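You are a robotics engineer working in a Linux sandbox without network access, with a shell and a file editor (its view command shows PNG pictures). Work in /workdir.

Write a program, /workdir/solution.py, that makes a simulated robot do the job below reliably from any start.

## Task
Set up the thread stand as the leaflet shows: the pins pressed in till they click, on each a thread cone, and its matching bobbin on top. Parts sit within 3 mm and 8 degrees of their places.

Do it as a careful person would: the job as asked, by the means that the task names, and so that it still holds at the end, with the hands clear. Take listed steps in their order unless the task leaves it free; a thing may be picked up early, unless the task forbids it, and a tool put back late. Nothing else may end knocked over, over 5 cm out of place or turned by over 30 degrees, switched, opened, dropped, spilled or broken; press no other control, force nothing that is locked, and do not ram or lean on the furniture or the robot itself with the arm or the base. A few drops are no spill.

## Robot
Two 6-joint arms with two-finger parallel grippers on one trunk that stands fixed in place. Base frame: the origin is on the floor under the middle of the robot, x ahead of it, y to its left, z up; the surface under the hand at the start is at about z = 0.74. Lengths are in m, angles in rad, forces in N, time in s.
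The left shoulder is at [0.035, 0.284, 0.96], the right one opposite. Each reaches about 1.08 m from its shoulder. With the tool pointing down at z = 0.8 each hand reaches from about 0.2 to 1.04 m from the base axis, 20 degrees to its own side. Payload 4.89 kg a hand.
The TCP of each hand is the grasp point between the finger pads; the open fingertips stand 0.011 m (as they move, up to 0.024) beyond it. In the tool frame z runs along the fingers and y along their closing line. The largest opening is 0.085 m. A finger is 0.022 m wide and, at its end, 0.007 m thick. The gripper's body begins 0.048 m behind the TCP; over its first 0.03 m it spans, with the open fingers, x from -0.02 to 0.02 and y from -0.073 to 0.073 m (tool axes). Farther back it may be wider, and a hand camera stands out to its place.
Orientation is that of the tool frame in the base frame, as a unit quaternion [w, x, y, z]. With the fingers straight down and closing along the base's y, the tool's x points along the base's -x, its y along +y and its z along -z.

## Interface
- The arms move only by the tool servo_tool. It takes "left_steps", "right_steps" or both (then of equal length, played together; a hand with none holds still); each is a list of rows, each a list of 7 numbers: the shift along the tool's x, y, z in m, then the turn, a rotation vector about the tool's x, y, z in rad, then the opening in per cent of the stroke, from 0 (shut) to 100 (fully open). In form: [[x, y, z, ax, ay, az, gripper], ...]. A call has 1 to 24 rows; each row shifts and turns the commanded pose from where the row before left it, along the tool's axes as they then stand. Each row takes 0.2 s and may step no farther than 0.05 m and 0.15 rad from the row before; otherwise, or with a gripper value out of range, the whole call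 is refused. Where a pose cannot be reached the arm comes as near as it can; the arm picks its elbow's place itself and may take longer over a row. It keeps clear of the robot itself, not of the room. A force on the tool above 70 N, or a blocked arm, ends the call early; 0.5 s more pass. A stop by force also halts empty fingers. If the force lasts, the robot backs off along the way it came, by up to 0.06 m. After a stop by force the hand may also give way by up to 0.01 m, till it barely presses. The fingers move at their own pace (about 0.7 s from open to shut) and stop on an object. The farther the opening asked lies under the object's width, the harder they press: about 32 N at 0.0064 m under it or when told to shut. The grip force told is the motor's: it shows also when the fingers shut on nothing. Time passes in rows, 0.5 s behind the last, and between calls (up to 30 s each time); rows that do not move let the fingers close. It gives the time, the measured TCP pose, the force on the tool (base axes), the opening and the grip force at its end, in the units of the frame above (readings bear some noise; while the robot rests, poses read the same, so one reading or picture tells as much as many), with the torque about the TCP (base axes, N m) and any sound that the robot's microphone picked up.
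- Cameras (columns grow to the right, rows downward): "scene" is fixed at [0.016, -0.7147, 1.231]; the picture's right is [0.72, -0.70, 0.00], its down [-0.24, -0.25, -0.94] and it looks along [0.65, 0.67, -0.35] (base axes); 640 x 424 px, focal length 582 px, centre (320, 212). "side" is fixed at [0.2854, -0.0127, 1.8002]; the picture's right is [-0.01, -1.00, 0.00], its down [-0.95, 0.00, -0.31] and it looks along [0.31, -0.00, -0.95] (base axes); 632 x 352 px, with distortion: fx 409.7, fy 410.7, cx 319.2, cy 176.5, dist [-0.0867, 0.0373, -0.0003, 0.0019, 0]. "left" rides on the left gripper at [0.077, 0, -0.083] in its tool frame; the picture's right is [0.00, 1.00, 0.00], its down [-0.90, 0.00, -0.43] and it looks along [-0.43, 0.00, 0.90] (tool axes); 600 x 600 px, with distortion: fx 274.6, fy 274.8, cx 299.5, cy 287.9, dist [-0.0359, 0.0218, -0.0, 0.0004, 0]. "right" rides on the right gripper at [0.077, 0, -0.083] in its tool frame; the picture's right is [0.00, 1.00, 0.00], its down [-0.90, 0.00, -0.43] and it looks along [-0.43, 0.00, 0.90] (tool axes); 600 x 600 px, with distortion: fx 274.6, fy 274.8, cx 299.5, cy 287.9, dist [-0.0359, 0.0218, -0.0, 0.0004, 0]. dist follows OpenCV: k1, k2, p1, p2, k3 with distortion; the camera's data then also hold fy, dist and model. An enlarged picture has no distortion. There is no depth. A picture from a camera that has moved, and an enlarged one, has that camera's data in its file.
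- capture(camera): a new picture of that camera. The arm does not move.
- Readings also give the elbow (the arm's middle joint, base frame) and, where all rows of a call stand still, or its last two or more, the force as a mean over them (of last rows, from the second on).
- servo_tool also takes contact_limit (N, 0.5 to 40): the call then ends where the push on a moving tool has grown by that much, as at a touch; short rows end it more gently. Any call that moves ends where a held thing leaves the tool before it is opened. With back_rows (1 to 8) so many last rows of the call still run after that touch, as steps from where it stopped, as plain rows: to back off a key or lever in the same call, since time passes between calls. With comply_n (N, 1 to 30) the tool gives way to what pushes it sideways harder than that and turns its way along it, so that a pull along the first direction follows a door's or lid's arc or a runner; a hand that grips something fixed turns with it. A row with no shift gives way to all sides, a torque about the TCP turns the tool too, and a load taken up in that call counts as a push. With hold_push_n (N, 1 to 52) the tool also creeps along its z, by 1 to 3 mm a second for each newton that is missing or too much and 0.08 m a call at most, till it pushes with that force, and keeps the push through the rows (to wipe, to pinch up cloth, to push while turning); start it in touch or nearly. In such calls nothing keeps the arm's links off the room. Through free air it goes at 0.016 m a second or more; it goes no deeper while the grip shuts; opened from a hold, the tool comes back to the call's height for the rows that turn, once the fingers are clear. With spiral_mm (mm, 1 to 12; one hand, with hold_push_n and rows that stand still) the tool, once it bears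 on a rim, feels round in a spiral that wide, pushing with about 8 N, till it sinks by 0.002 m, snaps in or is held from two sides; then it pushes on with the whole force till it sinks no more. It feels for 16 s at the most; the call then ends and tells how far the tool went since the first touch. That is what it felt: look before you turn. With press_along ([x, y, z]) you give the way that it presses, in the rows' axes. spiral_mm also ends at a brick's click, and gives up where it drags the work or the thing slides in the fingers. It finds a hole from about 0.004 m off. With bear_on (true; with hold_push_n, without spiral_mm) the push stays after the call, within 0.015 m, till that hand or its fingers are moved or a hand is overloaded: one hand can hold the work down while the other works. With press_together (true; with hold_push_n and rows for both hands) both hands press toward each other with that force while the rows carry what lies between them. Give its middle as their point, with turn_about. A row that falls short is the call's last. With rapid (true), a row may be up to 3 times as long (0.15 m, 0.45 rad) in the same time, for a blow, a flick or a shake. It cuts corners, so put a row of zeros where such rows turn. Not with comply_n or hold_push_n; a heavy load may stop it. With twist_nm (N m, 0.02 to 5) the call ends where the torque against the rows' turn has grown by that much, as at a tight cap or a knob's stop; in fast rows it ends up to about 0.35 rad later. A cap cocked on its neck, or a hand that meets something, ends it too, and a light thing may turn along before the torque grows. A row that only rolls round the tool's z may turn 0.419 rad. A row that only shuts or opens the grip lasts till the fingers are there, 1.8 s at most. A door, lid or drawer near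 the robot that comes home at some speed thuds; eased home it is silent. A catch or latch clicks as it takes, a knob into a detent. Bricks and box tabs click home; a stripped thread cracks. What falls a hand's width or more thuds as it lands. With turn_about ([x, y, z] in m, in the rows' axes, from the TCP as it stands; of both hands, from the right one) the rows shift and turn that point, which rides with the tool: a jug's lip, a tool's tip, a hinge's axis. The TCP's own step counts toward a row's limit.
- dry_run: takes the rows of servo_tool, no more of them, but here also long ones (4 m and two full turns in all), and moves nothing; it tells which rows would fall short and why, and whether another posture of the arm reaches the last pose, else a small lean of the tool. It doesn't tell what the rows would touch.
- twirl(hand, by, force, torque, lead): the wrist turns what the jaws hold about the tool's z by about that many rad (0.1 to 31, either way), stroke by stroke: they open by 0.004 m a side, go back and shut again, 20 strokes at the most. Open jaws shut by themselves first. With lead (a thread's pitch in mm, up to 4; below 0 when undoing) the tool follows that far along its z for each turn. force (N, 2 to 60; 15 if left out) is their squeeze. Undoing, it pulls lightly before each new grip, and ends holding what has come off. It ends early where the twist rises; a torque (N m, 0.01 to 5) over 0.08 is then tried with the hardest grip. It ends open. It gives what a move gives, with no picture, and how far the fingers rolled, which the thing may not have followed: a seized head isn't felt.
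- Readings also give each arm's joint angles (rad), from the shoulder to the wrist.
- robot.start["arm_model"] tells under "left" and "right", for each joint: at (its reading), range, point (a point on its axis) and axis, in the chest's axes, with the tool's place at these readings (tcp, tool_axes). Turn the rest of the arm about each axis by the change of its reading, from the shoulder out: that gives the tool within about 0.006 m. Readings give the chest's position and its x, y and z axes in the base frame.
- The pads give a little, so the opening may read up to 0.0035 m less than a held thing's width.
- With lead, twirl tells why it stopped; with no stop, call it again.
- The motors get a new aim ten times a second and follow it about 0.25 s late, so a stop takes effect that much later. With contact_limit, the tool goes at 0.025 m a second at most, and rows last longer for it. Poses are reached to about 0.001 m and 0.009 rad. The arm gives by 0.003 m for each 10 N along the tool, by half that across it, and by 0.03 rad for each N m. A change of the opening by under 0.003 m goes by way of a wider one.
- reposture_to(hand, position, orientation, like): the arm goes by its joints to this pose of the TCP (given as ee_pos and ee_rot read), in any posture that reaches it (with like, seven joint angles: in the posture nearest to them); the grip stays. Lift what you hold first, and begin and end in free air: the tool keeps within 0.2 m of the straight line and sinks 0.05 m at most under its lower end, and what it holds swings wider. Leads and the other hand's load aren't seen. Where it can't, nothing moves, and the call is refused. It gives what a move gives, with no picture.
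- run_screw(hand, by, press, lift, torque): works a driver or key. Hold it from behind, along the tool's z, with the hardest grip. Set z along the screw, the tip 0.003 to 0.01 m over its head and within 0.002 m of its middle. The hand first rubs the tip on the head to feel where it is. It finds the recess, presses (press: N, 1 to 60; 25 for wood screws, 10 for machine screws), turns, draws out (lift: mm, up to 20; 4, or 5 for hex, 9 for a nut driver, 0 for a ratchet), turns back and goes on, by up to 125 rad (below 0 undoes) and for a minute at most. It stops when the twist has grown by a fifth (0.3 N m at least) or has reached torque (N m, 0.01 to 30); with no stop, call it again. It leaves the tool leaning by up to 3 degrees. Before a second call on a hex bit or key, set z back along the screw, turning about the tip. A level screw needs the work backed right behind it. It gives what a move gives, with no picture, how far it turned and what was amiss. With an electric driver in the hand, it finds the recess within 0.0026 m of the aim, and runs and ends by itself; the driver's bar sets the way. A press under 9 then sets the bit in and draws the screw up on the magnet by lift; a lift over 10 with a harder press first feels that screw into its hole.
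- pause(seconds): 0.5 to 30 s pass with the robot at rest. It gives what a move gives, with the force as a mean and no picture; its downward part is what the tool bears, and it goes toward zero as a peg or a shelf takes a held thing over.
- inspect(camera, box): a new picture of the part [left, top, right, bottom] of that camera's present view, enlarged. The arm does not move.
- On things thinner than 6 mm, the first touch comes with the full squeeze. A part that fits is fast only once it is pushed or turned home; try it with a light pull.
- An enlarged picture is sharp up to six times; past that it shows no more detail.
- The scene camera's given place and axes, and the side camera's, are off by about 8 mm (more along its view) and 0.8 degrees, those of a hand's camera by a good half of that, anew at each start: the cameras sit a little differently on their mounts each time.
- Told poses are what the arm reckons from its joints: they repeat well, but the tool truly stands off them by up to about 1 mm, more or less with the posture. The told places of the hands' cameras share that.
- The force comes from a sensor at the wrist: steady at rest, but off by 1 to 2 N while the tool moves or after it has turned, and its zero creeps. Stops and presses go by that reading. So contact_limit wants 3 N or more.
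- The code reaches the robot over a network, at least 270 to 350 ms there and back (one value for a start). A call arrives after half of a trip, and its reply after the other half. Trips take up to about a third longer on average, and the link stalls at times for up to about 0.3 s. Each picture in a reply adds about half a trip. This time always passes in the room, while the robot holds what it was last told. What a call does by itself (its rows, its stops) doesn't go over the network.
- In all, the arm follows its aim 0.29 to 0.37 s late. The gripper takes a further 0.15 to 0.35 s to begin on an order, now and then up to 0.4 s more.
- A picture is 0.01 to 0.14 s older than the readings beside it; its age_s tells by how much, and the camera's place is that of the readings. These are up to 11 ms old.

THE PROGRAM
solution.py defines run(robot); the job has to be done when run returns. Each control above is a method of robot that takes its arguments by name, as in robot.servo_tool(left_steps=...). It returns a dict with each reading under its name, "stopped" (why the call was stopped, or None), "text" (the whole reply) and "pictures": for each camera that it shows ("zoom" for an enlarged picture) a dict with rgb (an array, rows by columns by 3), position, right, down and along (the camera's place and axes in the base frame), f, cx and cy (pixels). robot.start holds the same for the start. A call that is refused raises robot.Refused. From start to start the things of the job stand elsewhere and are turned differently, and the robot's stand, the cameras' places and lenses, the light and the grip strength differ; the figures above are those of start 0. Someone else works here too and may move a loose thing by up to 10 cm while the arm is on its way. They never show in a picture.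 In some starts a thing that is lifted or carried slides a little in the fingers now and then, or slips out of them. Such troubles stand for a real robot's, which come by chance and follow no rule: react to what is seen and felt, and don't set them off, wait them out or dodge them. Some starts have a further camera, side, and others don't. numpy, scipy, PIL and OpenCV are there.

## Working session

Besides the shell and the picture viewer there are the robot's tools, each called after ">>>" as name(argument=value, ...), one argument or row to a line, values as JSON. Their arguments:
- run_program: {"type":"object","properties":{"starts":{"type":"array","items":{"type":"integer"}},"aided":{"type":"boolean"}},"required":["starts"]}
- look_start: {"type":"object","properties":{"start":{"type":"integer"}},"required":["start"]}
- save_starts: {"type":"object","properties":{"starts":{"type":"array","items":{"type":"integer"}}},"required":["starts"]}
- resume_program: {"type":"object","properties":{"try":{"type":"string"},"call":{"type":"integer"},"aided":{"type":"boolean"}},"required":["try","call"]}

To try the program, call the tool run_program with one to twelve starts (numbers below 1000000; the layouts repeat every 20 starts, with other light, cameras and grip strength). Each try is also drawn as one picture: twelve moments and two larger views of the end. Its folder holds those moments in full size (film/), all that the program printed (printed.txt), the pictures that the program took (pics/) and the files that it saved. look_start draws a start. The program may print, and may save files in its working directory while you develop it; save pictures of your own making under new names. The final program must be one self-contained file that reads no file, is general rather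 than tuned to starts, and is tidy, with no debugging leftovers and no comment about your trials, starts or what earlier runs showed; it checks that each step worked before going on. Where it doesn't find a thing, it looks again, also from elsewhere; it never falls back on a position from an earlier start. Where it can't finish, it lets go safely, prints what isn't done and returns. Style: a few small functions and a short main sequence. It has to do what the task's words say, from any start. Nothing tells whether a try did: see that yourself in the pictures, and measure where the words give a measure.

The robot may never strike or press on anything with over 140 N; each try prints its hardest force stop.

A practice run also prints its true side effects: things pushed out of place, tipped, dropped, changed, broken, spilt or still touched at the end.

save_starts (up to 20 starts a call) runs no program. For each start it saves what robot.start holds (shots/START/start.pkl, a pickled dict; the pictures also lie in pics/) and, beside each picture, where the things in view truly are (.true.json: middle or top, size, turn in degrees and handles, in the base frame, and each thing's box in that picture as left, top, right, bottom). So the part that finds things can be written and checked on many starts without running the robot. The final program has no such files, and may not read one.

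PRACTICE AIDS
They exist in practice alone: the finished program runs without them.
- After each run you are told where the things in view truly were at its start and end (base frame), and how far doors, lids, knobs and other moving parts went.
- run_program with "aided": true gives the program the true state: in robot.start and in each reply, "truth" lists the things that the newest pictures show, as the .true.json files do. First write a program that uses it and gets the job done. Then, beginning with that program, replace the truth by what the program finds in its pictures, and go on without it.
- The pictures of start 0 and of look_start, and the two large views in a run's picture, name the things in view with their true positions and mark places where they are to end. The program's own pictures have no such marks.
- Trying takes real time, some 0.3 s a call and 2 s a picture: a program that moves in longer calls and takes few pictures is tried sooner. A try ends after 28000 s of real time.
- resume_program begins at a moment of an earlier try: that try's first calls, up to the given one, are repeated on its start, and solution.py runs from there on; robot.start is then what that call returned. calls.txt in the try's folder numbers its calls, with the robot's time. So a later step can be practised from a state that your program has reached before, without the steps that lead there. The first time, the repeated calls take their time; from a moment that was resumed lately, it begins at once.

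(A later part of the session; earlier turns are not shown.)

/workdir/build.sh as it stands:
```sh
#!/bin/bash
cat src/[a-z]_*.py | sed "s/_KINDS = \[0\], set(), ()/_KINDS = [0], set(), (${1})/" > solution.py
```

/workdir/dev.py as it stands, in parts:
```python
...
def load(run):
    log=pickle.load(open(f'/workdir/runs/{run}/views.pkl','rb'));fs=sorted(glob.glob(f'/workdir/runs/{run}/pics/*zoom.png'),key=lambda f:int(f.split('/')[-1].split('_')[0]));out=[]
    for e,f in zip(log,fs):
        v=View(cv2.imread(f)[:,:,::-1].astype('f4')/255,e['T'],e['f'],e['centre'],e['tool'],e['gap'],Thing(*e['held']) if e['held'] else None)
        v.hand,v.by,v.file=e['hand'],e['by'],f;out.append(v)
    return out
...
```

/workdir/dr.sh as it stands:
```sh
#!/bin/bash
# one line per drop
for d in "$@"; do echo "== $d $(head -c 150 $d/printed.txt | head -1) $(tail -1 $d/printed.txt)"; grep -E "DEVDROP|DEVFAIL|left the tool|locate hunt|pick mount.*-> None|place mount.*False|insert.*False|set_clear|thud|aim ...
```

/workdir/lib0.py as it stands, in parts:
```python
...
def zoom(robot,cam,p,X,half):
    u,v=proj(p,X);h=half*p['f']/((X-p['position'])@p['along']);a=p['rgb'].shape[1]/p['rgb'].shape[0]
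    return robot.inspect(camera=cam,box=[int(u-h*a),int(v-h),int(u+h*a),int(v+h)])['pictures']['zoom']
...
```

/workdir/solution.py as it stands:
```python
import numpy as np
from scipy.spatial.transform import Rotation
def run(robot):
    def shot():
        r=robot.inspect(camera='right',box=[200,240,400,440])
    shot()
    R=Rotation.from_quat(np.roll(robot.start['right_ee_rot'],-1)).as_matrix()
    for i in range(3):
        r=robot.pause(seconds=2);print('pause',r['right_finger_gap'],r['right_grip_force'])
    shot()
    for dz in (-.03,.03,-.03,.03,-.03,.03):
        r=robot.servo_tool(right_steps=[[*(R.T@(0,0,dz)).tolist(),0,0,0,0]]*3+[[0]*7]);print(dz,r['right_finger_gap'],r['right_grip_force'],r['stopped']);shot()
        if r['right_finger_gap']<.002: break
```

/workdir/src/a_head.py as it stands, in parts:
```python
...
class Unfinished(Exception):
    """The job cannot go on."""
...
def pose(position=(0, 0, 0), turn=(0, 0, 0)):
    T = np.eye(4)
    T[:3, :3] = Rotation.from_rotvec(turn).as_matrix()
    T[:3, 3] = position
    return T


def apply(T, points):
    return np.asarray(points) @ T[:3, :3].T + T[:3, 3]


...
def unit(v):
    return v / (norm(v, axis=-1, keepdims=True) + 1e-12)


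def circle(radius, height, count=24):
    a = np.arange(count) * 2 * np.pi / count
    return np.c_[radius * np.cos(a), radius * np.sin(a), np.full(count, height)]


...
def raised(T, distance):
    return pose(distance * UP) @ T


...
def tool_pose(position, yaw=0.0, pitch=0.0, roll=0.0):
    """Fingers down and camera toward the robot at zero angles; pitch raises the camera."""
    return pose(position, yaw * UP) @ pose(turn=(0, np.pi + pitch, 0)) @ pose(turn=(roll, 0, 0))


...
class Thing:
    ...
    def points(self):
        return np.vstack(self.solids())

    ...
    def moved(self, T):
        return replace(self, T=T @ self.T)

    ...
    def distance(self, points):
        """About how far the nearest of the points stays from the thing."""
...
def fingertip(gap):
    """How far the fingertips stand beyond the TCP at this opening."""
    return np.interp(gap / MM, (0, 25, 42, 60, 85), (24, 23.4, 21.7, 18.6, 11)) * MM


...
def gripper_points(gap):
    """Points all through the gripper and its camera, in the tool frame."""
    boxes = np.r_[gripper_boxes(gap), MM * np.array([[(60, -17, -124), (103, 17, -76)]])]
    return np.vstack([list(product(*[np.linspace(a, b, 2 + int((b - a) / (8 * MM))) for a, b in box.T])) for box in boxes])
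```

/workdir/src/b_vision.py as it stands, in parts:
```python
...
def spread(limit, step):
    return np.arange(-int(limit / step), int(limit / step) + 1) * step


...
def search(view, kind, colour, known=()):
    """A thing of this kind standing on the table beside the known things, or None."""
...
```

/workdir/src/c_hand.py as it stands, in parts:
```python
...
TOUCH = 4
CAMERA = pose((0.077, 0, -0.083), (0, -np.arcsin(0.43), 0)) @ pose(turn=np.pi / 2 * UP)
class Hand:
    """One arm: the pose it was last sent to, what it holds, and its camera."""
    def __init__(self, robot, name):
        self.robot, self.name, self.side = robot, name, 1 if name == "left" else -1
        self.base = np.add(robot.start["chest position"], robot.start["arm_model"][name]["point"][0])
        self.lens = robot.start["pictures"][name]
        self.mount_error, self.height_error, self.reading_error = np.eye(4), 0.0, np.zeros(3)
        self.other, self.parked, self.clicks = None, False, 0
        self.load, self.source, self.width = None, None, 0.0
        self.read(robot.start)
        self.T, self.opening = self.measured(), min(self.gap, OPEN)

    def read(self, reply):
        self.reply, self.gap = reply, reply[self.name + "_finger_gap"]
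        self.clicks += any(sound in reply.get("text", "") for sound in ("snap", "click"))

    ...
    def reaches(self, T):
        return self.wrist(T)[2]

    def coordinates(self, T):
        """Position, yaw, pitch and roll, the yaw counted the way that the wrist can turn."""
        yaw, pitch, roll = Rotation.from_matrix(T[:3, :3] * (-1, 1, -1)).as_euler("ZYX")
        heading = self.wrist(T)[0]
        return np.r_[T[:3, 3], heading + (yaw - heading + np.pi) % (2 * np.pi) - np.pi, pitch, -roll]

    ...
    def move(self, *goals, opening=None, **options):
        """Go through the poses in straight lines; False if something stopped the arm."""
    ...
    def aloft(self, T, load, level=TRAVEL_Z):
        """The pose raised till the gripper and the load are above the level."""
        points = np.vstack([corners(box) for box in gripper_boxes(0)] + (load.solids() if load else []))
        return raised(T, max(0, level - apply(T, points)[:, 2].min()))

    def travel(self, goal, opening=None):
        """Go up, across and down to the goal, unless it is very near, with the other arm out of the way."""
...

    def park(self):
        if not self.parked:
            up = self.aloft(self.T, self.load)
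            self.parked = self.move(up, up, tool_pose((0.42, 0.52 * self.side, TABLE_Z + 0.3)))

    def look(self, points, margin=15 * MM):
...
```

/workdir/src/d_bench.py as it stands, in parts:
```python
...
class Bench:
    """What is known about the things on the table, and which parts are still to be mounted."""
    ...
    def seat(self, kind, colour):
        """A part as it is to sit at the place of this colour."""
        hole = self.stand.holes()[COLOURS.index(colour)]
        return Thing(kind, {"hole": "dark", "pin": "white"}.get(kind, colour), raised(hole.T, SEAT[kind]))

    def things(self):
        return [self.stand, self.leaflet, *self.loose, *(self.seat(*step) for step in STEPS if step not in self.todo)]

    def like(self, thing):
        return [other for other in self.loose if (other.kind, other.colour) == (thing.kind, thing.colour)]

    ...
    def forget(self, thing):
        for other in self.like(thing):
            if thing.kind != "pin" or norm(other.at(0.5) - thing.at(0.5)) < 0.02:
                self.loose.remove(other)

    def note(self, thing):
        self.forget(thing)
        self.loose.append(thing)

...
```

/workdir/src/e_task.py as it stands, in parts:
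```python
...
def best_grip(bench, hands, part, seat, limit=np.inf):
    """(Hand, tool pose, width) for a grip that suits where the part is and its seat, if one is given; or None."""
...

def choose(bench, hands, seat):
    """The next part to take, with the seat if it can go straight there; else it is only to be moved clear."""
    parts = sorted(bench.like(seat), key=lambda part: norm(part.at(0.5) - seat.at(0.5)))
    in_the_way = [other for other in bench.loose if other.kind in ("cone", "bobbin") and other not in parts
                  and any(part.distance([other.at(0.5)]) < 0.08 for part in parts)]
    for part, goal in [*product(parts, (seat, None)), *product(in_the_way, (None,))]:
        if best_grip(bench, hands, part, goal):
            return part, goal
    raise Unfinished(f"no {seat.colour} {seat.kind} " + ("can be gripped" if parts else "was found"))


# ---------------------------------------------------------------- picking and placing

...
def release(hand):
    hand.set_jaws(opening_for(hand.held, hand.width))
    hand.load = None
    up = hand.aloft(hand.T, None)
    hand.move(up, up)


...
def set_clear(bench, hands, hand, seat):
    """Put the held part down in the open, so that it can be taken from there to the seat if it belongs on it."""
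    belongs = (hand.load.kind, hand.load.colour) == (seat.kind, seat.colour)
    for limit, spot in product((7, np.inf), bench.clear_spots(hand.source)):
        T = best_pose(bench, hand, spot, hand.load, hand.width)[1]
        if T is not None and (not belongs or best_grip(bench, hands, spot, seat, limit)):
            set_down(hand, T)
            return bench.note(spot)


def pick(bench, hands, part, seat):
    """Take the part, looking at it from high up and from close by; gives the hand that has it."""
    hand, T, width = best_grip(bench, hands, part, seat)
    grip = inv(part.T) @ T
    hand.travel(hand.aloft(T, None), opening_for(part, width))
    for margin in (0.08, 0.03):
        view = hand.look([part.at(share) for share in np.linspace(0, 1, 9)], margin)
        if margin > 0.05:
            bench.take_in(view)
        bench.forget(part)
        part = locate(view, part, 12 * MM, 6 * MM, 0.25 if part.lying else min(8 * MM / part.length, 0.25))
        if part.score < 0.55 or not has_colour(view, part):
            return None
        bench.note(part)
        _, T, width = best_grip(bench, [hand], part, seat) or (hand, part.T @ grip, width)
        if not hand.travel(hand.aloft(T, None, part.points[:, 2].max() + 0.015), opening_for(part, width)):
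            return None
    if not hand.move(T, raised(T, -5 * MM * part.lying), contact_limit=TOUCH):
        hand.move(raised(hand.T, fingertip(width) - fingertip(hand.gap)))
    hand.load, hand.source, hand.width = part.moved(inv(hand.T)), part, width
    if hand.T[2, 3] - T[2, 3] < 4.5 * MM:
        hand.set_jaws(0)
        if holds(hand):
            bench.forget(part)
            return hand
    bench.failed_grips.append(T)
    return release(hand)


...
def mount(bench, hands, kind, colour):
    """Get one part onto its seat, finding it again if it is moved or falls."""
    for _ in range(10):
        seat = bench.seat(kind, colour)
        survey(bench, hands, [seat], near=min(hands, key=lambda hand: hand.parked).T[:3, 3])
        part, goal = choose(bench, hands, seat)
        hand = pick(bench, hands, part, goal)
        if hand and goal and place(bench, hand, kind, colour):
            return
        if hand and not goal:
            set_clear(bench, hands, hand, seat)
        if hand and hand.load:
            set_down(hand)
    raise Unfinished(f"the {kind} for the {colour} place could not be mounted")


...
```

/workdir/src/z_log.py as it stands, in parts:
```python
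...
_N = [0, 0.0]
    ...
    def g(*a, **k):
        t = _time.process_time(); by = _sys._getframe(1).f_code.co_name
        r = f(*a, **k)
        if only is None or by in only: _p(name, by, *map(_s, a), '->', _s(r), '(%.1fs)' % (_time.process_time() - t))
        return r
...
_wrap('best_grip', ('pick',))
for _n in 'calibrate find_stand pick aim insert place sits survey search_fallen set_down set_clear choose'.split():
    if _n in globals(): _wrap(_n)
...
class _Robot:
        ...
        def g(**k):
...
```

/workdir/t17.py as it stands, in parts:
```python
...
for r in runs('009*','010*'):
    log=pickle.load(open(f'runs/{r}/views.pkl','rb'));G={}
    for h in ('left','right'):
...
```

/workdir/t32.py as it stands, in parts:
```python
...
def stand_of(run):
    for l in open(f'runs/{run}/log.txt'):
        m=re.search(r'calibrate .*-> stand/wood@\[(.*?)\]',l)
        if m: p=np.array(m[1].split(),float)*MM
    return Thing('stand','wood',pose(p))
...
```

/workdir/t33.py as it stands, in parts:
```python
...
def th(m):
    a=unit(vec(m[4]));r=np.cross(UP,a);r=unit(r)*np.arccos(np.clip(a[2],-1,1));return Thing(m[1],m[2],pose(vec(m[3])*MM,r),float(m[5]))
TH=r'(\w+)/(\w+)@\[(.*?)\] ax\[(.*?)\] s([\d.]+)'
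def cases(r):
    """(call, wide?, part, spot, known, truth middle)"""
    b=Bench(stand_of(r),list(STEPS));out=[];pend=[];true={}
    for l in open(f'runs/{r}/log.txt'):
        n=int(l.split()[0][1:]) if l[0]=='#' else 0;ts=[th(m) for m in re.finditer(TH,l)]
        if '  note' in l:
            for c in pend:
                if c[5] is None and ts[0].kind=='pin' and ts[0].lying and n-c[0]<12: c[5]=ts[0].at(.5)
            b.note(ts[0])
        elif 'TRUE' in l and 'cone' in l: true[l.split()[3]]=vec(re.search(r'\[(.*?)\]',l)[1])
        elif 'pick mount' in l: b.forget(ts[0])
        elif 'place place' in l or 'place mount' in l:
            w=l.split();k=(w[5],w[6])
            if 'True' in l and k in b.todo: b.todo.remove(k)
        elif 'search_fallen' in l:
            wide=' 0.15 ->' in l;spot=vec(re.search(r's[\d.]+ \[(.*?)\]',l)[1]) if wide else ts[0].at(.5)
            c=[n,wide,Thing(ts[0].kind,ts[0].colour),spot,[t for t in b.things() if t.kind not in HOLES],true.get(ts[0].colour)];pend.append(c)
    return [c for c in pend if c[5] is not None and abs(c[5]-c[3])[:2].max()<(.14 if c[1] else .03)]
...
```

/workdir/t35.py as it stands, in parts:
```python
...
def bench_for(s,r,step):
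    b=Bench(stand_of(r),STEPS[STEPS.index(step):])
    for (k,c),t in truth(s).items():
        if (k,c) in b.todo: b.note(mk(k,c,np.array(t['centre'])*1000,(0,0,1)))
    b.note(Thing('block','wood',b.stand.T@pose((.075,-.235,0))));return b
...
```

>>> resume_program(
  try="017_start29",
  call=163,
)

```text
start 29: the program ran to its end; ended at 485 s after 17 calls; force stops 0; side effects: thread pin6 is still touched; picture: runs/018_start29/film.png
truly, at the start (base frame, m): red thread cone middle [0.516, 0.284, 0.771], turned 150.0 degrees; large red bobbin middle [0.559, -0.31, 0.749], turned 177.0 degrees; orange thread cone middle [0.461, 0.016, 0.771], turned 88.0 degrees; large orange bobbin middle [0.459, 0.082, 0.749], turned -47.0 degrees; yellow thread cone middle [0.785, 0.295, 0.771], turned -66.0 degrees; large yellow bobbin middle [0.562, -0.245, 0.749], turned -89.0 degrees; green thread cone middle [0.615, 0.133, 0.771], turned 65.0 degrees; large green bobbin middle [0.715, -0.403, 0.749], turned 135.0 degrees; blue thread cone middle [0.786, 0.173, 0.771], turned 6.0 degrees; large blue bobbin middle [0.441, -0.114, 0.748], turned -156.0 degrees; purple thread cone middle [0.663, 0.325, 0.771], turned -165.0 degrees; large purple bobbin middle [0.516, -0.362, 0.749], turned 141.0 degrees; spool pin middle [0.688, -0.217, 0.798], turned -90.0 degrees; spool pin middle [0.688, -0.265, 0.798], turned -90.0 degrees; spool pin middle [0.688, -0.313, 0.798], turned -90.0 degrees; spool pin middle [0.736, -0.217, 0.798], turned -90.0 degrees
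truly, at the end (base frame, m): red thread cone middle [0.516, 0.284, 0.771], turned 150.0 degrees; large red bobbin middle [0.559, -0.31, 0.749], turned 177.0 degrees; orange thread cone middle [0.461, 0.016, 0.771], turned 88.0 degrees; large orange bobbin middle [0.459, 0.082, 0.749], turned -47.0 degrees; yellow thread cone middle [0.785, 0.295, 0.771], turned -66.0 degrees; large yellow bobbin middle [0.562, -0.245, 0.749], turned -89.0 degrees; green thread cone middle [0.615, 0.133, 0.771], turned 65.0 degrees; large green bobbin middle [0.715, -0.403, 0.749], turned 135.0 degrees; blue thread cone middle [0.786, 0.173, 0.771], turned 6.0 degrees; large blue bobbin middle [0.441, -0.114, 0.748], turned -156.0 degrees; purple thread cone middle [0.663, 0.325, 0.771], turned -165.0 degrees; large purple bobbin middle [0.516, -0.362, 0.749], turned 141.0 degrees; spool pin middle [0.671, 0.044, 0.824], turned -105.0 degrees; spool pin middle [0.671, -0.104, 0.824], turned -105.0 degrees; spool pin middle [0.603, -0.03, 0.802], turned -75.0 degrees; spool pin middle [0.671, -0.03, 0.824], turned -105.0 degrees
pause 0.0059 33.5
pause 0.0059 34.6
pause 0.0059 34.1
-0.03 0.0057 34.5 None
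0.03 0.0057 34.2 None
-0.03 0.0057 34.2 None
0.03 0.0057 33.8 None
-0.03 0.0057 34.1 None
0.03 0.0057 34.7 None
```

```bash
cd /workdir && cp -r src src_017 && python - <<'E'
p='src/e_task.py';s=open(p).read()
a=s.index('def choose(');b=s.index('# ---------------------------------------------------------------- picking')
s=s[:a]+'''def choose(bench, hands, seat):
    """The next part to take, with the seat if it can go straight there; else it is only to be moved clear."""
    parts = sorted(bench.like(seat), key=lambda part: norm(part.at(0.5) - seat.at(0.5)))
    if not parts:
        raise Unfinished(f"no {seat.colour} {seat.kind} was found")
    return next((way for way in product(parts, (seat, None)) if best_grip(bench, hands, *way)), (parts[0], None))


'''+s[b:]
s=s.replace('''def pick(bench''','''def drag_clear(bench, hands, part):
    """Set the shut fingers on a part that they cannot get round, and draw it toward the open."""
    def room(points, way):
        swept = np.vstack([points + share * way for share in (0, 0.5, 1)])
        return min(thing.distance(swept) for thing in bench.things() if thing is not part)

    way = max(circle(0.035, 0, 8), key=lambda way: room(part.points + way / 3 + MM * UP, way * 2 / 3) - 0.1 * way[0])
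    top, side = np.r_[part.at(0.5)[:2], part.points[:, 2].max()], np.cross(UP, unit(way))
    poses = [pose(top + aside * side, lean * side) @ tool_pose(fingertip(0) * UP, yaw)
             for aside in MM * np.array((0, 4, -4, 8, -8)) for lean in (0, 0.3) for yaw in spread(1.6, np.pi / 4)]
    for least, T, hand in product((5 * MM, 2 * MM, 0), poses, hands):
        if hand.reaches(hand.aloft(T, None)) and room(apply(T, gripper_points(0)), way) > least:
            bench.forget(part)
            hand.travel(hand.aloft(T, None), 0)
            hand.move(raised(T, -0.012), contact_limit=TOUCH)
            hand.move(*(pose(share * way) @ hand.T for share in np.linspace(0, 1, 10)), hold_push_n=TOUCH)
            return hand.rise()


def pick(bench''')
s=s.replace('''    up = hand.aloft(hand.T, None)
    hand.move(up, up)
''','''    hand.rise()
''')
s=s.replace('''        hand = pick(bench, hands, part, goal)
''','''        if not best_grip(bench, hands, part, goal):
            drag_clear(bench, hands, part)
            continue
        hand = pick(bench, hands, part, goal)
''')
s=s.replace('''    """Put the held part down in the open, so that it can be taken from there to the seat if it belongs on it."""
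    belongs = (hand.load.kind, hand.load.colour) == (seat.kind, seat.colour)
''','''    """Put the held part down in the open, so that it can be taken from there to the seat."""
''').replace("(not belongs or best_grip(bench, hands, spot, seat, limit))","best_grip(bench, hands, spot, seat, limit)")
open(p,'w').write(s)
p='src/c_hand.py';s=open(p).read()
s=s.replace('''    def park(self):
        if not self.parked:
            up = self.aloft(self.T, self.load)
            self.parked = self.move(up, up, tool_pose((0.42, 0.52 * self.side, TABLE_Z + 0.3)))
''','''    def rise(self, *onward):
        up = self.aloft(self.T, self.load)
        return self.move(up, up, *onward)

    def park(self):
        if not self.parked:
            self.parked = self.rise(tool_pose((0.42, 0.52 * self.side, TABLE_Z + 0.3)))
''')
open(p,'w').write(s)
p='src/z_log.py';s=open(p).read()
s=s.replace("set_clear choose","set_clear drag_clear choose")
open(p,'w').write(s)
E
sed -i 's/set_clear|thud/set_clear|drag_clear|thud/; s/s\/set_clear.\*\/set_clear\//s\/_clear.*\/_clear\//' dr.sh
cat > mkresume.py <<'E'
# usage: mkresume.py RUN CALL KIND COLOUR : solution.py that mounts this one part from that moment on
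from t33 import *
import os
r,call,step=sys.argv[1],int(sys.argv[2]),(sys.argv[3],sys.argv[4])
log=pickle.load(open(f'runs/{r}/views.pkl','rb'));fs=sorted(glob.glob(f'runs/{r}/pics/*zoom.json'),key=lambda f:int(f.split('/')[-1].split('_')[0]));cal={}
for e,f in zip(log[::-1],fs[::-1]):
    if e['hand'] not in cal: cal[e['hand']]=((inv(e['tool']@CAMERA)@e['T']).tolist(),float(json.load(open(f))['position'][2]-(e['tool']@CAMERA)[2,3]))
b=Bench(stand_of(r),STEPS[STEPS.index(step):])
for l in open(f'runs/{r}/log.txt'):
    if l[0]=='#' and int(l.split()[0][1:])>call: break
    if '  note' in l: b.note(th(re.search(TH,l)))
    if 'locate aim' in l:
        a,c=[th(m) for m in re.finditer(TH,l)]
        if c.score>.5: b.stand=b.stand.moved(pose((c.at(0)-a.at(0))*(1,1,0)))
loose=[(t.kind,t.colour,t.T.tolist()) for t in b.loose if (t.kind,t.colour) in b.todo or t.kind=='block']
os.system('./build.sh')
open('solution.py','a').write(f'''
def _run(robot):
    hands = right, left = Hand(robot, "right"), Hand(robot, "left")
    right.other, left.other = left, right
    for h in hands: h.mount_error, h.height_error = np.array({cal}[h.name][0]), {cal}[h.name][1]; h.parked = abs(h.T[1,3]) > .5
    b = Bench(Thing("stand", "wood", np.array({b.stand.T.tolist()})), {b.todo}); _N[0] = 100
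    b.loose = [Thing(k, c, np.array(T)) for k, c, T in {loose}]
    mount(b, hands, *{step})
_init = Hand.__init__
def _i(self, robot, name):
    robot.start.setdefault("arm_model", {({h:{'point':np.array(pickle.load(open('shots/0/start.pkl','rb'))['arm_model'][h]['point']).tolist()} for h in ('left','right')})})
    robot.start["pictures"].update(robot.capture(camera=name)["pictures"])
    for k, v in robot.pause(seconds=0.5).items(): robot.start.setdefault(k, v)
    _init(self, robot, name)
Hand.__init__ = _i
''')
E
cat > t40.py <<'E'
from t35 import *
def fake(self,*g,**k): print('   ',self.name,self.coordinates(g[-1])*(1000,1000,1000,1,1,1),k);self.T=g[-1];return True
Hand.move=fake;Hand.park=lambda s:0;Hand.travel=lambda s,T,o:setattr(s,'T',T);Hand.rise=lambda s:0
for s,c,step in ((13,429,('bobbin','red')),(12,411,('bobbin','red')),(4,666,('bobbin','blue')),(1,331,('cone','blue')),(12,462,('bobbin','yellow'))):
    r='016_start%d'%s;b=bench_for(s,r,step)
    p=[th(re.search(TH,l)) for l in open(f'runs/{r}/log.txt') if '  note %s/%s'%step in l and int(l.split()[0][1:])<=c][-1];b.note(p)
    t=time.time();print(s,step,p.at(.5)*1000,p.axis,bool(best_grip(b,hands,p,None)));drag_clear(b,hands,p);print(time.time()-t)
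E
python t40.py; python mkresume.py 016_start13 429 bobbin red
```

```text
13 ('bobbin', 'red') [617.25  49.65 770.58] [-0.15 -0.06  0.99] False
    right [610.16  57.65 789.19  -1.57   0.    -0.3 ] {'contact_limit': 4}
    right [575.16  57.65 789.19  -1.57   0.    -0.3 ] {'hold_push_n': 4}
2.853377342224121
12 ('bobbin', 'red') [ 671.98 -103.73  778.58] [ 0.28 -0.96 -0.02] False
3.8786473274230957
4 ('bobbin', 'blue') [730.97  13.28 786.09] [-0.91 -0.    0.41] False
    right [734.97  13.28 812.03   0.     0.    -0.  ] {'contact_limit': 4}
    right [734.97 -21.72 812.03   0.     0.    -0.  ] {'hold_push_n': 4}
2.2098073959350586
1 ('cone', 'blue') [605.4  -17.41 781.9 ] [ 0.07 -0.99 -0.09] True
    right [605.4  -17.41 817.36  -1.57   0.    -0.  ] {'contact_limit': 4}
    right [570.4  -17.41 817.36  -1.57   0.    -0.  ] {'hold_push_n': 4}
0.762977123260498
12 ('bobbin', 'yellow') [ 867.41 -184.42  749.16] [ 0.17 -0.    0.98] True
    right [ 867.41 -184.42  769.04    0.      0.     -0.  ] {'contact_limit': 4}
    right [ 832.41 -184.42  769.04    0.      0.     -0.  ] {'hold_push_n': 4}
0.2247636318206787
```

```bash
cd /workdir && ls && wc -l src/*.py && cat build.sh mkresume.py && cat src/a_head.py
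```

```text
ba1.py
build.sh
cal.pkl
dev.py
dr.sh
ev.sh
leaf.py
lib0.py
m.py
mkresume.py
mont.py
o1
o2
p1.py
p2.py
p3.py
p4.py
p5.py
pics
rows12.pkl
rows15.pkl
runs
sh.sh
shots
solution.py
src
src_017
start0
stats.py
t1.py
t10.py
t11.py
t12.py
t13.py
t14.py
t15.py
t16.py
t17.py
t18.py
t18b.py
t19.py
t2.py
t20.py
t21.py
t22.py
t23.py
t24.py
t25.py
t26.py
t27.py
t28.py
t29.py
t3.py
t30.py
t31.py
t32.py
t33.py
t34.py
t35.py
t36.py
t37.py
t38.py
t39.py
t4.py
t40.py
t5.py
t6.py
t7.py
t8.py
t9.py
v
  233 src/a_head.py
  219 src/b_vision.py
  175 src/c_hand.py
   82 src/d_bench.py
  262 src/e_task.py
   97 src/z_log.py
 1068 total
#!/bin/bash
cat src/[a-z]_*.py | sed "s/_KINDS = \[0\], set(), ()/_KINDS = [0], set(), (${1})/" > solution.py
# usage: mkresume.py RUN CALL KIND COLOUR : solution.py that mounts this one part from that moment on
from t33 import *
import os
r,call,step=sys.argv[1],int(sys.argv[2]),(sys.argv[3],sys.argv[4])
log=pickle.load(open(f'runs/{r}/views.pkl','rb'));fs=sorted(glob.glob(f'runs/{r}/pics/*zoom.json'),key=lambda f:int(f.split('/')[-1].split('_')[0]));cal={}
for e,f in zip(log[::-1],fs[::-1]):
    if e['hand'] not in cal: cal[e['hand']]=((inv(e['tool']@CAMERA)@e['T']).tolist(),float(json.load(open(f))['position'][2]-(e['tool']@CAMERA)[2,3]))
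b=Bench(stand_of(r),STEPS[STEPS.index(step):])
for l in open(f'runs/{r}/log.txt'):
    if l[0]=='#' and int(l.split()[0][1:])>call: break
    if '  note' in l: b.note(th(re.search(TH,l)))
    if 'locate aim' in l:
        a,c=[th(m) for m in re.finditer(TH,l)]
        if c.score>.5: b.stand=b.stand.moved(pose((c.at(0)-a.at(0))*(1,1,0)))
loose=[(t.kind,t.colour,t.T.tolist()) for t in b.loose if (t.kind,t.colour) in b.todo or t.kind=='block']
os.system('./build.sh')
open('solution.py','a').write(f'''
def _run(robot):
    hands = right, left = Hand(robot, "right"), Hand(robot, "left")
    right.other, left.other = left, right
    for h in hands: h.mount_error, h.height_error = np.array({cal}[h.name][0]), {cal}[h.name][1]; h.parked = abs(h.T[1,3]) > .5
    b = Bench(Thing("stand", "wood", np.array({b.stand.T.tolist()})), {b.todo}); _N[0] = 100
    b.loose = [Thing(k, c, np.array(T)) for k, c, T in {loose}]
    mount(b, hands, *{step})
_init = Hand.__init__
def _i(self, robot, name):
    robot.start.setdefault("arm_model", {({h:{'point':np.array(pickle.load(open('shots/0/start.pkl','rb'))['arm_model'][h]['point']).tolist()} for h in ('left','right')})})
    robot.start["pictures"].update(robot.capture(camera=name)["pictures"])
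    for k, v in robot.pause(seconds=0.5).items(): robot.start.setdefault(k, v)
    _init(self, robot, name)
Hand.__init__ = _i
''')
"""Set up the thread stand: press in six pins, put a cone on each, then its bobbin.

All things are found by fitting their outlines to pictures of the hand cameras.
Poses are 4 x 4 matrices in the base frame; a thing's origin is the middle of its foot.
"""
from dataclasses import dataclass, field, replace
from itertools import product

import cv2
import numpy as np
from numpy.linalg import inv, norm
from scipy.optimize import least_squares
from scipy.spatial.transform import Rotation

MM = 0.001
UP = np.array([0.0, 0.0, 1.0])
TABLE_Z = 0.74
MAT = 3 * MM
# The leaflet's order of work, and its colours from left to right: upper tier, then lower tier.
COLOURS = ("red", "orange", "yellow", "green", "blue", "purple")
STEPS = list(product(("pin", "cone", "bobbin"), COLOURS))
# Middle hue and half width in degrees, and least saturation.
HUES = {"red": (-8, 16, 0.25), "orange": (23, 10, 0.42), "yellow": (52, 15, 0.38), "green": (133, 37, 0.25),
        "blue": (219, 19, 0.35), "purple": (283, 36, 0.25), "wood": (31, 13, 0.32)}

# Turned parts as (radius, height) from foot to top; boards as boxes and holes.
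PROFILES = {
    "hole": MM * np.array([(3.5, -0.01), (3.5, 0)]),
    "pin": MM * np.array([(2.2, 0), (3.1, 1.2), (3.1, 12), (8, 12), (8, 20.6), (3, 21), (3, 93), (1.2, 99)]),
    "cone": MM * np.array([(3.5, 0), (21, 0), (21, 4.2), (18.5, 4.8), (16.5, 52), (7.5, 54), (7.5, 56), (3.5, 56)]),
    "bobbin": MM * np.array([(3.5, 0), (12.7, 0), (12.7, 0.9), (11.5, 0.9), (11.5, 10.2), (12.7, 11.5), (3.5, 11.5)]),
}
BOXES = {
    "stand": MM * np.array([[(-68, -118, 0), (0, 118, 22)], [(0, -118, 0), (68, 118, 44)]]),
    "block": MM * np.array([[(-45, -69, 0), (45, 69, 18)]]),
    "leaflet": MM * np.array([[(0, -230, 0), (600, 230, 330)]]),
}
HOLES = {
    "stand": MM * np.array([(x, y, z) for x, z in ((34, 44), (-34, 22)) for y in (74, 0, -74)]),
    "block": MM * np.array([(x, y, 18) for x in (-24, 24) for y in (48, 0, -48)]),
}
# How high over its hole each part's foot sits, and how far it slides along its support to get there.
SEAT = {"hole": 0, "pin": -12 * MM, "cone": 9 * MM, "bobbin": 65 * MM}
STROKE = {"pin": 12 * MM, "cone": 78 * MM, "bobbin": 22 * MM}
SUPPORT = {"pin": "hole", "cone": "pin", "bobbin": "cone"}
TRAVEL_Z = TABLE_Z + 0.16


class Unfinished(Exception):
    """The job cannot go on."""


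# ---------------------------------------------------------------- geometry

def pose(position=(0, 0, 0), turn=(0, 0, 0)):
    T = np.eye(4)
    T[:3, :3] = Rotation.from_rotvec(turn).as_matrix()
    T[:3, 3] = position
    return T


def apply(T, points):
    return np.asarray(points) @ T[:3, :3].T + T[:3, 3]


def turn_of(T):
    return Rotation.from_matrix(T[:3, :3]).as_rotvec()


def unit(v):
    return v / (norm(v, axis=-1, keepdims=True) + 1e-12)


def circle(radius, height, count=24):
    a = np.arange(count) * 2 * np.pi / count
    return np.c_[radius * np.cos(a), radius * np.sin(a), np.full(count, height)]


def corners(box):
    return np.array(list(product(*np.transpose(box))))


def raised(T, distance):
    return pose(distance * UP) @ T


def turned(T, turn, pivot):
    return pose(pivot, turn) @ pose(-pivot) @ T


def alike(a, b):
    return norm((a - b)[:3, 3]) < 0.01 and norm(turn_of(inv(a) @ b)) < 0.15


def tool_pose(position, yaw=0.0, pitch=0.0, roll=0.0):
    """Fingers down and camera toward the robot at zero angles; pitch raises the camera."""
    return pose(position, yaw * UP) @ pose(turn=(0, np.pi + pitch, 0)) @ pose(turn=(roll, 0, 0))


LYING = pose(turn=(0, -np.pi / 2 - 0.07, 0))


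@dataclass(eq=False)
class Thing:
    kind: str
    colour: str
    T: np.ndarray = field(default_factory=pose)
    score: float = 0.0

    @property
    def length(self):
        return PROFILES[self.kind][-1, 1] if self.kind in PROFILES else BOXES[self.kind][-1, 1, 2]

    @property
    def axis(self):
        return self.T[:3, 2]

    @property
    def points(self):
        return np.vstack(self.solids())

    @property
    def lying(self):
        return abs(self.axis[2]) < 0.9

    def at(self, share):
        """The point on the axis at this share of the length: 0 is the foot, 1 the top."""
        return self.T[:3, 3] + share * self.length * self.axis

    def moved(self, T):
        return replace(self, T=T @ self.T)

    def resting(self, T, spot):
        """The thing turned as T, with its middle over the spot and its lowest point at the spot's height."""
        thing = replace(self, T=T)
        return thing.moved(pose(spot - np.r_[thing.at(0.5)[:2], thing.points[:, 2].min()]))

    def carries(self, other):
        """Whether both are turned parts that stand on the same axis."""
        return self.kind in PROFILES and not self.lying and not other.lying and norm((self.at(0.5) - other.at(0.5))[:2]) < 0.01

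    def holes(self):
        return [Thing("hole", "dark", self.T @ pose(hole)) for hole in HOLES.get(self.kind, ())]

    def solids(self):
        """Convex pieces that make up the thing, each as its corner points."""
        if self.kind in BOXES:
            return [apply(self.T, corners(box)) for box in BOXES[self.kind]]
        profile = PROFILES[self.kind]
        return [apply(self.T, np.r_[circle(*a), circle(*b)]) for a, b in zip(profile, profile[1:]) if b[1] > a[1]]

    def distance(self, points):
        """About how far the nearest of the points stays from the thing."""
        local = apply(inv(self.T), points)
        if self.kind in BOXES:
            return min(np.maximum(low - local, local - high).max(1).min() for low, high in BOXES[self.kind])
        out, up = np.hypot(local[:, 0], local[:, 1]), local[:, 2]
        if out.min() > 0.1:
            return out.min() - 0.02
        return min(np.max([out - radius, up - height, -up], 0).min() for radius, height in PROFILES[self.kind])

    def hides(self, points, eye):
        """For each point, whether the thing stands between it and the eye."""
        steps = np.arange(1, 120, 1.5)[:, None, None] * MM
        ray = apply(inv(self.T), points + steps * unit(eye - points))
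        if self.kind in BOXES:
            return np.any([((ray > low) & (ray < high)).all(-1) for low, high in BOXES[self.kind]], (0, 1))
        radius, height = PROFILES[self.kind].T
        return (np.hypot(ray[..., 0], ray[..., 1]) < np.interp(ray[..., 2], height, radius, 0, 0) - 0.05 * MM).any(0)

    def outline(self, eye):
        """Points along the edges that show from the eye, and the edges' directions there."""
        if self.kind in BOXES:
            lines = board_lines(self.kind)
        else:
            lines = turned_lines(PROFILES[self.kind], apply(inv(self.T), eye))
        points = apply(self.T, np.vstack([p for p, _ in lines]))
        ways = np.vstack([w for _, w in lines]) @ self.T[:3, :3].T
        shown = ~self.hides(points, eye)
        return points[shown], ways[shown]


def rim(radius, height, centre=(0, 0, 0)):
    points = circle(radius, height, int(16 + 2 * radius / MM))
    return points + centre, unit(np.cross(UP, points))


def line(a, b, spacing):
    count = int(norm(b - a) / spacing)
    return a + np.outer((np.arange(count) + 0.5) / max(count, 1), b - a), np.tile(unit(b - a), (count, 1))


def board_lines(kind):
    lines = [rim(3.5 * MM, 0, hole) for hole in HOLES[kind] if kind == "stand"]
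    for box in BOXES[kind]:
        top = corners(box)[[1, 3, 7, 5, 1]]
        lines += [line(a, b, 4 * MM) for a, b in zip(top, top[1:])]
    return lines


def turned_lines(profile, eye):
    """The sharp rims of a turned part, and the lines where its flanks turn away from the eye."""
    ways = unit(np.diff(profile, axis=0))
    sharp = np.r_[True, (ways[1:] * ways[:-1]).sum(1) < 0.6, True]
    lines = [rim(*corner) for corner in profile[sharp]]
    for (r0, h0), (r1, h1) in zip(profile, profile[1:]):
        radius = r0 + (r1 - r0) * (eye[2] - h0) / (h1 - h0 + 1e-9)
        if abs(radius) < norm(eye[:2]):
            for side in (-1, 1):
                a = np.arctan2(eye[1], eye[0]) + side * np.arccos(radius / norm(eye[:2]))
                out = np.array([np.cos(a), np.sin(a), 0])
                lines.append(line(r0 * out + h0 * UP, r1 * out + h1 * UP, 2 * MM))
    return lines


def fingertip(gap):
    """How far the fingertips stand beyond the TCP at this opening."""
    return np.interp(gap / MM, (0, 25, 42, 60, 85), (24, 23.4, 21.7, 18.6, 11)) * MM


def gripper_boxes(gap):
    """Fingers, body and wrist as boxes in the tool frame."""
    g, tip = gap / 2 / MM, fingertip(gap) / MM
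    side = np.array([[(-11, g, tip - 41), (11, g + 7, tip)], [(-8, g + 7, tip - 41), (8, g + 13, tip - 6)],
                     [(-15, g, tip - 60), (15, g + 38, tip - 42)], [(-20, 0.7 * g, -90), (20, g / 4 + 63, -44)]])
    body = [[(-20, -30, -90), (20, 30, -56)], [(-38, -38, -190), (38, 38, -104)], [(-58, -17, -124), (-30, 17, -84)]]
    return MM * np.r_[side, np.sort(side * (1, -1, 1), 1), body]


def gripper_points(gap):
    """Points all through the gripper and its camera, in the tool frame."""
    boxes = np.r_[gripper_boxes(gap), MM * np.array([[(60, -17, -124), (103, 17, -76)]])]
    return np.vstack([list(product(*[np.linspace(a, b, 2 + int((b - a) / (8 * MM))) for a, b in box.T])) for box in boxes])
```

```bash
cd /workdir && cat src/b_vision.py
```

```text
# ---------------------------------------------------------------- seeing

@dataclass(eq=False)
class View:
    """A picture with its camera's pose T (x right, y down, z along) and lens."""
    rgb: np.ndarray
    T: np.ndarray
    f: float
    centre: np.ndarray
    tool: np.ndarray
    gap: float
    held: Thing = None
    enough: float = 0.75  # the share of an outline that has to show for a full score
    taken: np.ndarray = None  # the pixels that belong to known things

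    @property
    def eye(self):
        return self.T[:3, 3]

    def project(self, points):
        local = (np.asarray(points) - self.eye) @ self.T[:3, :3]
        return local[..., :2] / np.maximum(local[..., 2:], MM) * self.f + self.centre

    def rays(self, pixels):
        return np.c_[(pixels - self.centre) / self.f, np.ones(len(pixels))] @ self.T[:3, :3].T

    def pixel_size(self, point):
        return max((point - self.eye) @ self.T[:3, 2], 0.03) / self.f

    def shows(self, points):
        """For each point, whether it is in the picture and not behind the gripper or its load."""
        pixels = self.project(points)
        framed = ((pixels > 2) & (pixels < np.array(self.rgb.shape[1::-1]) - 3)).all(1)
        eye = apply(inv(self.tool), self.eye)
        boxes = gripper_boxes(self.gap) + np.array([[-MM], [MM]])
        cross = (boxes[:, :, None] - eye) / (apply(inv(self.tool), points) - eye + 1e-9)
        enter, leave = cross.min(1).max(-1), cross.max(1).min(-1)
        clear = ~((enter < leave) & (enter < 1) & (leave > 0)).any(0)
        return framed & clear & (~self.held.hides(points, self.eye) if self.held else True)

    def edges(self, thing):
        """The thing's outline in this picture: points, pixels, normals, and which of them show."""
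        points, ways = thing.outline(self.eye)
        pixels = self.project(points)
        normals = unit(self.project(points + ways * 0.1 * MM) - pixels)[:, ::-1] * (1, -1)
        return points, pixels, normals, self.shows(points)

    def mask(self, things):
        inside = np.zeros(self.rgb.shape[:2], np.uint8)
        for thing in things:
            for solid in thing.solids():
                fill(inside, self.project(solid), 1)
        return inside


def sample(image, pixels):
    pixels = pixels.astype(np.float32)
    return cv2.remap(image, pixels[..., 0], pixels[..., 1], cv2.INTER_LINEAR, borderMode=cv2.BORDER_REPLICATE)


def fill(image, pixels, value):
    cv2.fillConvexPoly(image, cv2.convexHull(np.round(pixels).astype(np.int32)), float(value))


def likeness(rgb, colour):
    """How much each pixel has this colour, from 0 to 1."""
    hue, saturation, value = np.moveaxis(cv2.cvtColor(rgb, cv2.COLOR_RGB2HSV), -1, 0)
    if colour == "dark":
        return np.interp(value, (0.25, 0.45), (1, 0))
    if colour == "white":
        return np.interp(saturation, (0.25, 0.4), (1, 0)) * np.interp(value, (0.25, 0.7), (0, 1))
    middle, width, vivid = HUES[colour]
    return (np.interp(abs((hue - middle + 180) % 360 - 180), (width, width + 4), (1, 0))
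            * np.interp(saturation, (vivid - 0.1, vivid + 0.05), (0, 1)) * np.interp(value, (0.06, 0.14), (0, 1)))


def edge_directions(rgb):
    """Cosine and sine of twice each edge's direction; they fade out where there is no edge."""
    smooth = cv2.GaussianBlur(rgb, (0, 0), 0.8)
    gx, gy = cv2.Sobel(smooth, -1, 1, 0, scale=1 / 8), cv2.Sobel(smooth, -1, 0, 1, scale=1 / 8)
    xx, xy, yy = (gx * gx).sum(2), (gx * gy).sum(2), (gy * gy).sum(2)
    strength = xx + yy + 0.015 ** 2
    return (xx - yy) / strength, 2 * xy / strength


def scan(view, guess, radius, normal=UP):
    """Slide the guess across the normal, by up to `radius`, to where its outline and colour suit the picture best."""
    points, ways = guess.outline(view.eye)
    shown = view.shows(points)
    if shown.sum() < 20:
        return replace(guess, score=0.0)
    plane = pose(guess.at(0.5), np.cross(UP, normal))
    eye = apply(inv(plane), view.eye)
    cell = 1.5 * MM if guess.kind in BOXES else max(view.pixel_size(guess.at(0.5)), 0.5 * MM)

    def flat(p):
        rays = apply(inv(plane), p) - eye
        return (eye + rays * eye[2] / np.maximum(-rays[:, 2:], 0.02))[:, :2] / cell

    solids = [flat(solid) for solid in guess.solids()]
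    low = np.floor(np.vstack(solids).min(0)) - 5
    size = (np.vstack(solids).max(0) - low).astype(int) + 7
    inside = np.zeros(size[::-1], np.float32)
    for solid in solids:
        fill(inside, solid - low, 1)
    around = cv2.dilate(inside, np.ones((9, 9))) - inside
    template = np.zeros((*inside.shape, 3), np.float32)
    template[..., 2] = 0.5 * inside / inside.sum() - 0.3 * around / around.sum()
    spots = flat(points[shown])
    dx, dy = unit(flat((points + ways * 0.1 * MM)[shown]) - spots).T
    column, row = np.round(spots - low).astype(int).T
    np.add.at(template, (row, column), np.c_[dy * dy - dx * dx, -2 * dx * dy, 0 * dx] / max(len(dx), view.enough * len(shown)))

    reach = int(radius / cell)
    x, y = np.meshgrid(*[(low[i] + np.arange(-reach, size[i] + reach)) * cell for i in (0, 1)])
    pixels = view.project(apply(plane, np.dstack([x, y, 0 * x])))
    rgb = sample(view.rgb, pixels)
    features = np.dstack([*edge_directions(rgb), likeness(rgb, guess.colour)]).astype(np.float32)
    scores = cv2.matchTemplate(features, template, cv2.TM_CCORR)
    if view.taken is not None:
        scores -= sample(view.taken, pixels[-int(low[1]):, -int(low[0]):][:len(scores), :len(scores)])
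    _, score, _, best = cv2.minMaxLoc(scores)
    return replace(guess, T=pose(plane[:3, :2] @ (np.array(best) - reach) * cell) @ guess.T, score=score)


def nearest_edges(light, pixels, normals, reach):
    """Along each normal, the distance in pixels to the likeliest edge, and how clear that is (0 to 1)."""
    steps = np.arange(-np.ceil(2 * reach) - 2, np.ceil(2 * reach) + 3) / 2
    spots = pixels[:, None] + steps[:, None] * normals[:, None]
    along = (normals[:, ::-1] * (1, -1))[:, None]
    colours = np.mean([sample(light, spots + k * along) for k in (-1.5, 0, 1.5)], 0)
    slope = norm(np.gradient(colours, axis=1) / np.sqrt(colours.mean(1, keepdims=True) + 0.005), axis=2)
    before, here, after = slope[:, :-2], slope[:, 1:-1], slope[:, 2:]
    clear = (here >= before) * (here > after) * here ** 2 / (here ** 2 + 0.012 ** 2)
    best = np.arange(len(pixels)), (clear * here ** 0.5 * np.exp(-(steps[1:-1] / reach) ** 2)).argmax(1)
    exact = steps[1:-1] + 0.25 * (after - before) / np.maximum(2 * here - before - after, 1e-6)
    return np.clip(exact[best], -2 * reach, 2 * reach), clear[best]


def refine(view, thing, guess, sideways, height, lean):
    """Fit the outline to the picture's edges; the score is the share of it that found its edge."""
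    light = cv2.GaussianBlur(view.rgb ** 2.2, (0, 0), 0.8)
    stiffness = (3 / np.array([sideways, sideways, height, lean, lean, 1 if guess.kind in BOXES else lean])) ** 2
    total = np.r_[thing.at(0.5) - guess.at(0.5), turn_of(thing.T @ inv(guess.T))]
    for span in (0.8, 0.8, 0.6, 0.5, 0.4, 0.3, 0.3, 0.3):
        points, pixels, normals, shown = view.edges(thing)
        if shown.sum() < 20:
            return replace(guess, score=0.0)
        points, pixels, normals, middle = points[shown], pixels[shown], normals[shown], thing.at(0.5)
        reach = span * max(MM / view.pixel_size(middle), 2.5) + 1
        offset, clear = nearest_edges(light, pixels, normals, reach)
        motions = [np.broadcast_to(e, points.shape) for e in np.eye(3)] + [np.cross(e, points - middle) for e in np.eye(3)]
        slopes = np.array([((view.project(points + 1e-5 * m) - pixels) * normals).sum(1) / 1e-5 for m in motions])
        step = np.zeros(6)
        for _ in range(4):
            weight = 10 * clear / len(clear) / ((0.4 * reach) ** 2 + (offset - step @ slopes) ** 2)
            step = np.linalg.solve(slopes * weight @ slopes.T + np.diag(stiffness), slopes * weight @ offset - stiffness * total)
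        total += step
        thing = replace(thing, T=pose(step[:3]) @ turned(thing.T, step[3:], middle))
    return replace(thing, score=np.sum(clear * np.exp(-(1.2 * offset / reach) ** 4)) / max(shown.sum(), view.enough * len(shown)))


def has_colour(view, thing):
    inside = view.mask([thing]) > 0
    return inside.any() and likeness(view.rgb[inside][None], thing.colour).mean() > 0.3


def locate(view, guess, sideways, height, lean):
    """The thing near the guess, which may be off by that much sideways, in height and in lean."""
    middle = guess.at(0.5)
    hinge, normal = unit(np.cross(guess.axis, view.eye - middle)), UP
    if guess is view.held:
        view, hinge, normal = replace(view, held=None, enough=0.3), view.tool[:3, 1], -view.tool[:3, 2]
    starts = [raised(turned(guess.T, angle * hinge, middle), up)
              for angle in spread(lean, max(lean / 12, 2 * MM / max(guess.length, 20 * MM)))
              for up in spread(height, max(height / 12, 2 * MM))]
    rough = ranked(scan(view, replace(guess, T=T), sideways, normal) for T in starts)
    return ranked(refine(view, thing, guess, sideways, height, lean) for thing in [guess, *rough[:3]])[0]


def spread(limit, step):
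    return np.arange(-int(limit / step), int(limit / step) + 1) * step


def ranked(things):
    return sorted(things, key=lambda thing: -thing.score)


def patches(view, colour, level):
    """Places, about 5 cm apart, where the picture shows this colour on a level plane."""
    mask = cv2.erode((likeness(view.rgb, colour) > 0.5).astype(np.uint8), np.ones((3, 3)))
    rays = view.rays(np.argwhere(mask)[:, ::-1])
    spots = view.eye + rays * (level - view.eye[2]) / np.minimum(rays[:, 2:], -0.1)
    _, cell, count = np.unique(np.round(spots[:, :2] / 0.05) @ (1, 1000), return_inverse=True, return_counts=True)
    return [spots[cell == i].mean(0) for i in np.flatnonzero(count > 20)]


def search(view, kind, colour, known=()):
    """A thing of this kind standing on the table beside the known things, or None."""
    def in_the_open(point):
        return not any(other.hides(point[None], view.eye)[0] for other in known)

    thing = Thing(kind, colour)
    spots = filter(in_the_open, patches(view, colour, TABLE_Z + 0.7 * thing.length))
    rough = ranked(scan(view, thing.moved(pose((x, y, TABLE_Z + MAT), yaw * UP)), 0.035)
                   for x, y, _ in spots for yaw in spread(0.45 if kind in BOXES else 0, 0.1))
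    likely = [guess for guess in rough[:3] if guess.score > (0.6 if kind in BOXES else 0.95)]
    fits = ranked(refine(view, guess, guess, 0.02, 0.02 if kind in BOXES else 4 * MM, 0.02) for guess in likely)
    return next((fit for fit in fits if fit.score > 0.55 and has_colour(view, fit) and in_the_open(fit.at(1))), None)


def search_fallen(view, part, spot, radius, known):
    """Guesses, the best first, at how a part lies or stands near the spot, on the table or on one of the boards."""
    view = replace(view, taken=cv2.dilate(view.mask(known), np.ones((5, 5))))
    turns = [pose(turn=yaw * UP) @ LYING for yaw in spread(np.pi, min(7 * MM / part.length, 0.2))]
    spots = [np.r_[spot[:2], TABLE_Z + MAT + level] for level in (0, 20 * MM, 44 * MM)]
    return ranked(ranked(scan(view, part.resting(T, spot), radius) for spot in spots)[0] for T in [pose(), *turns])
```

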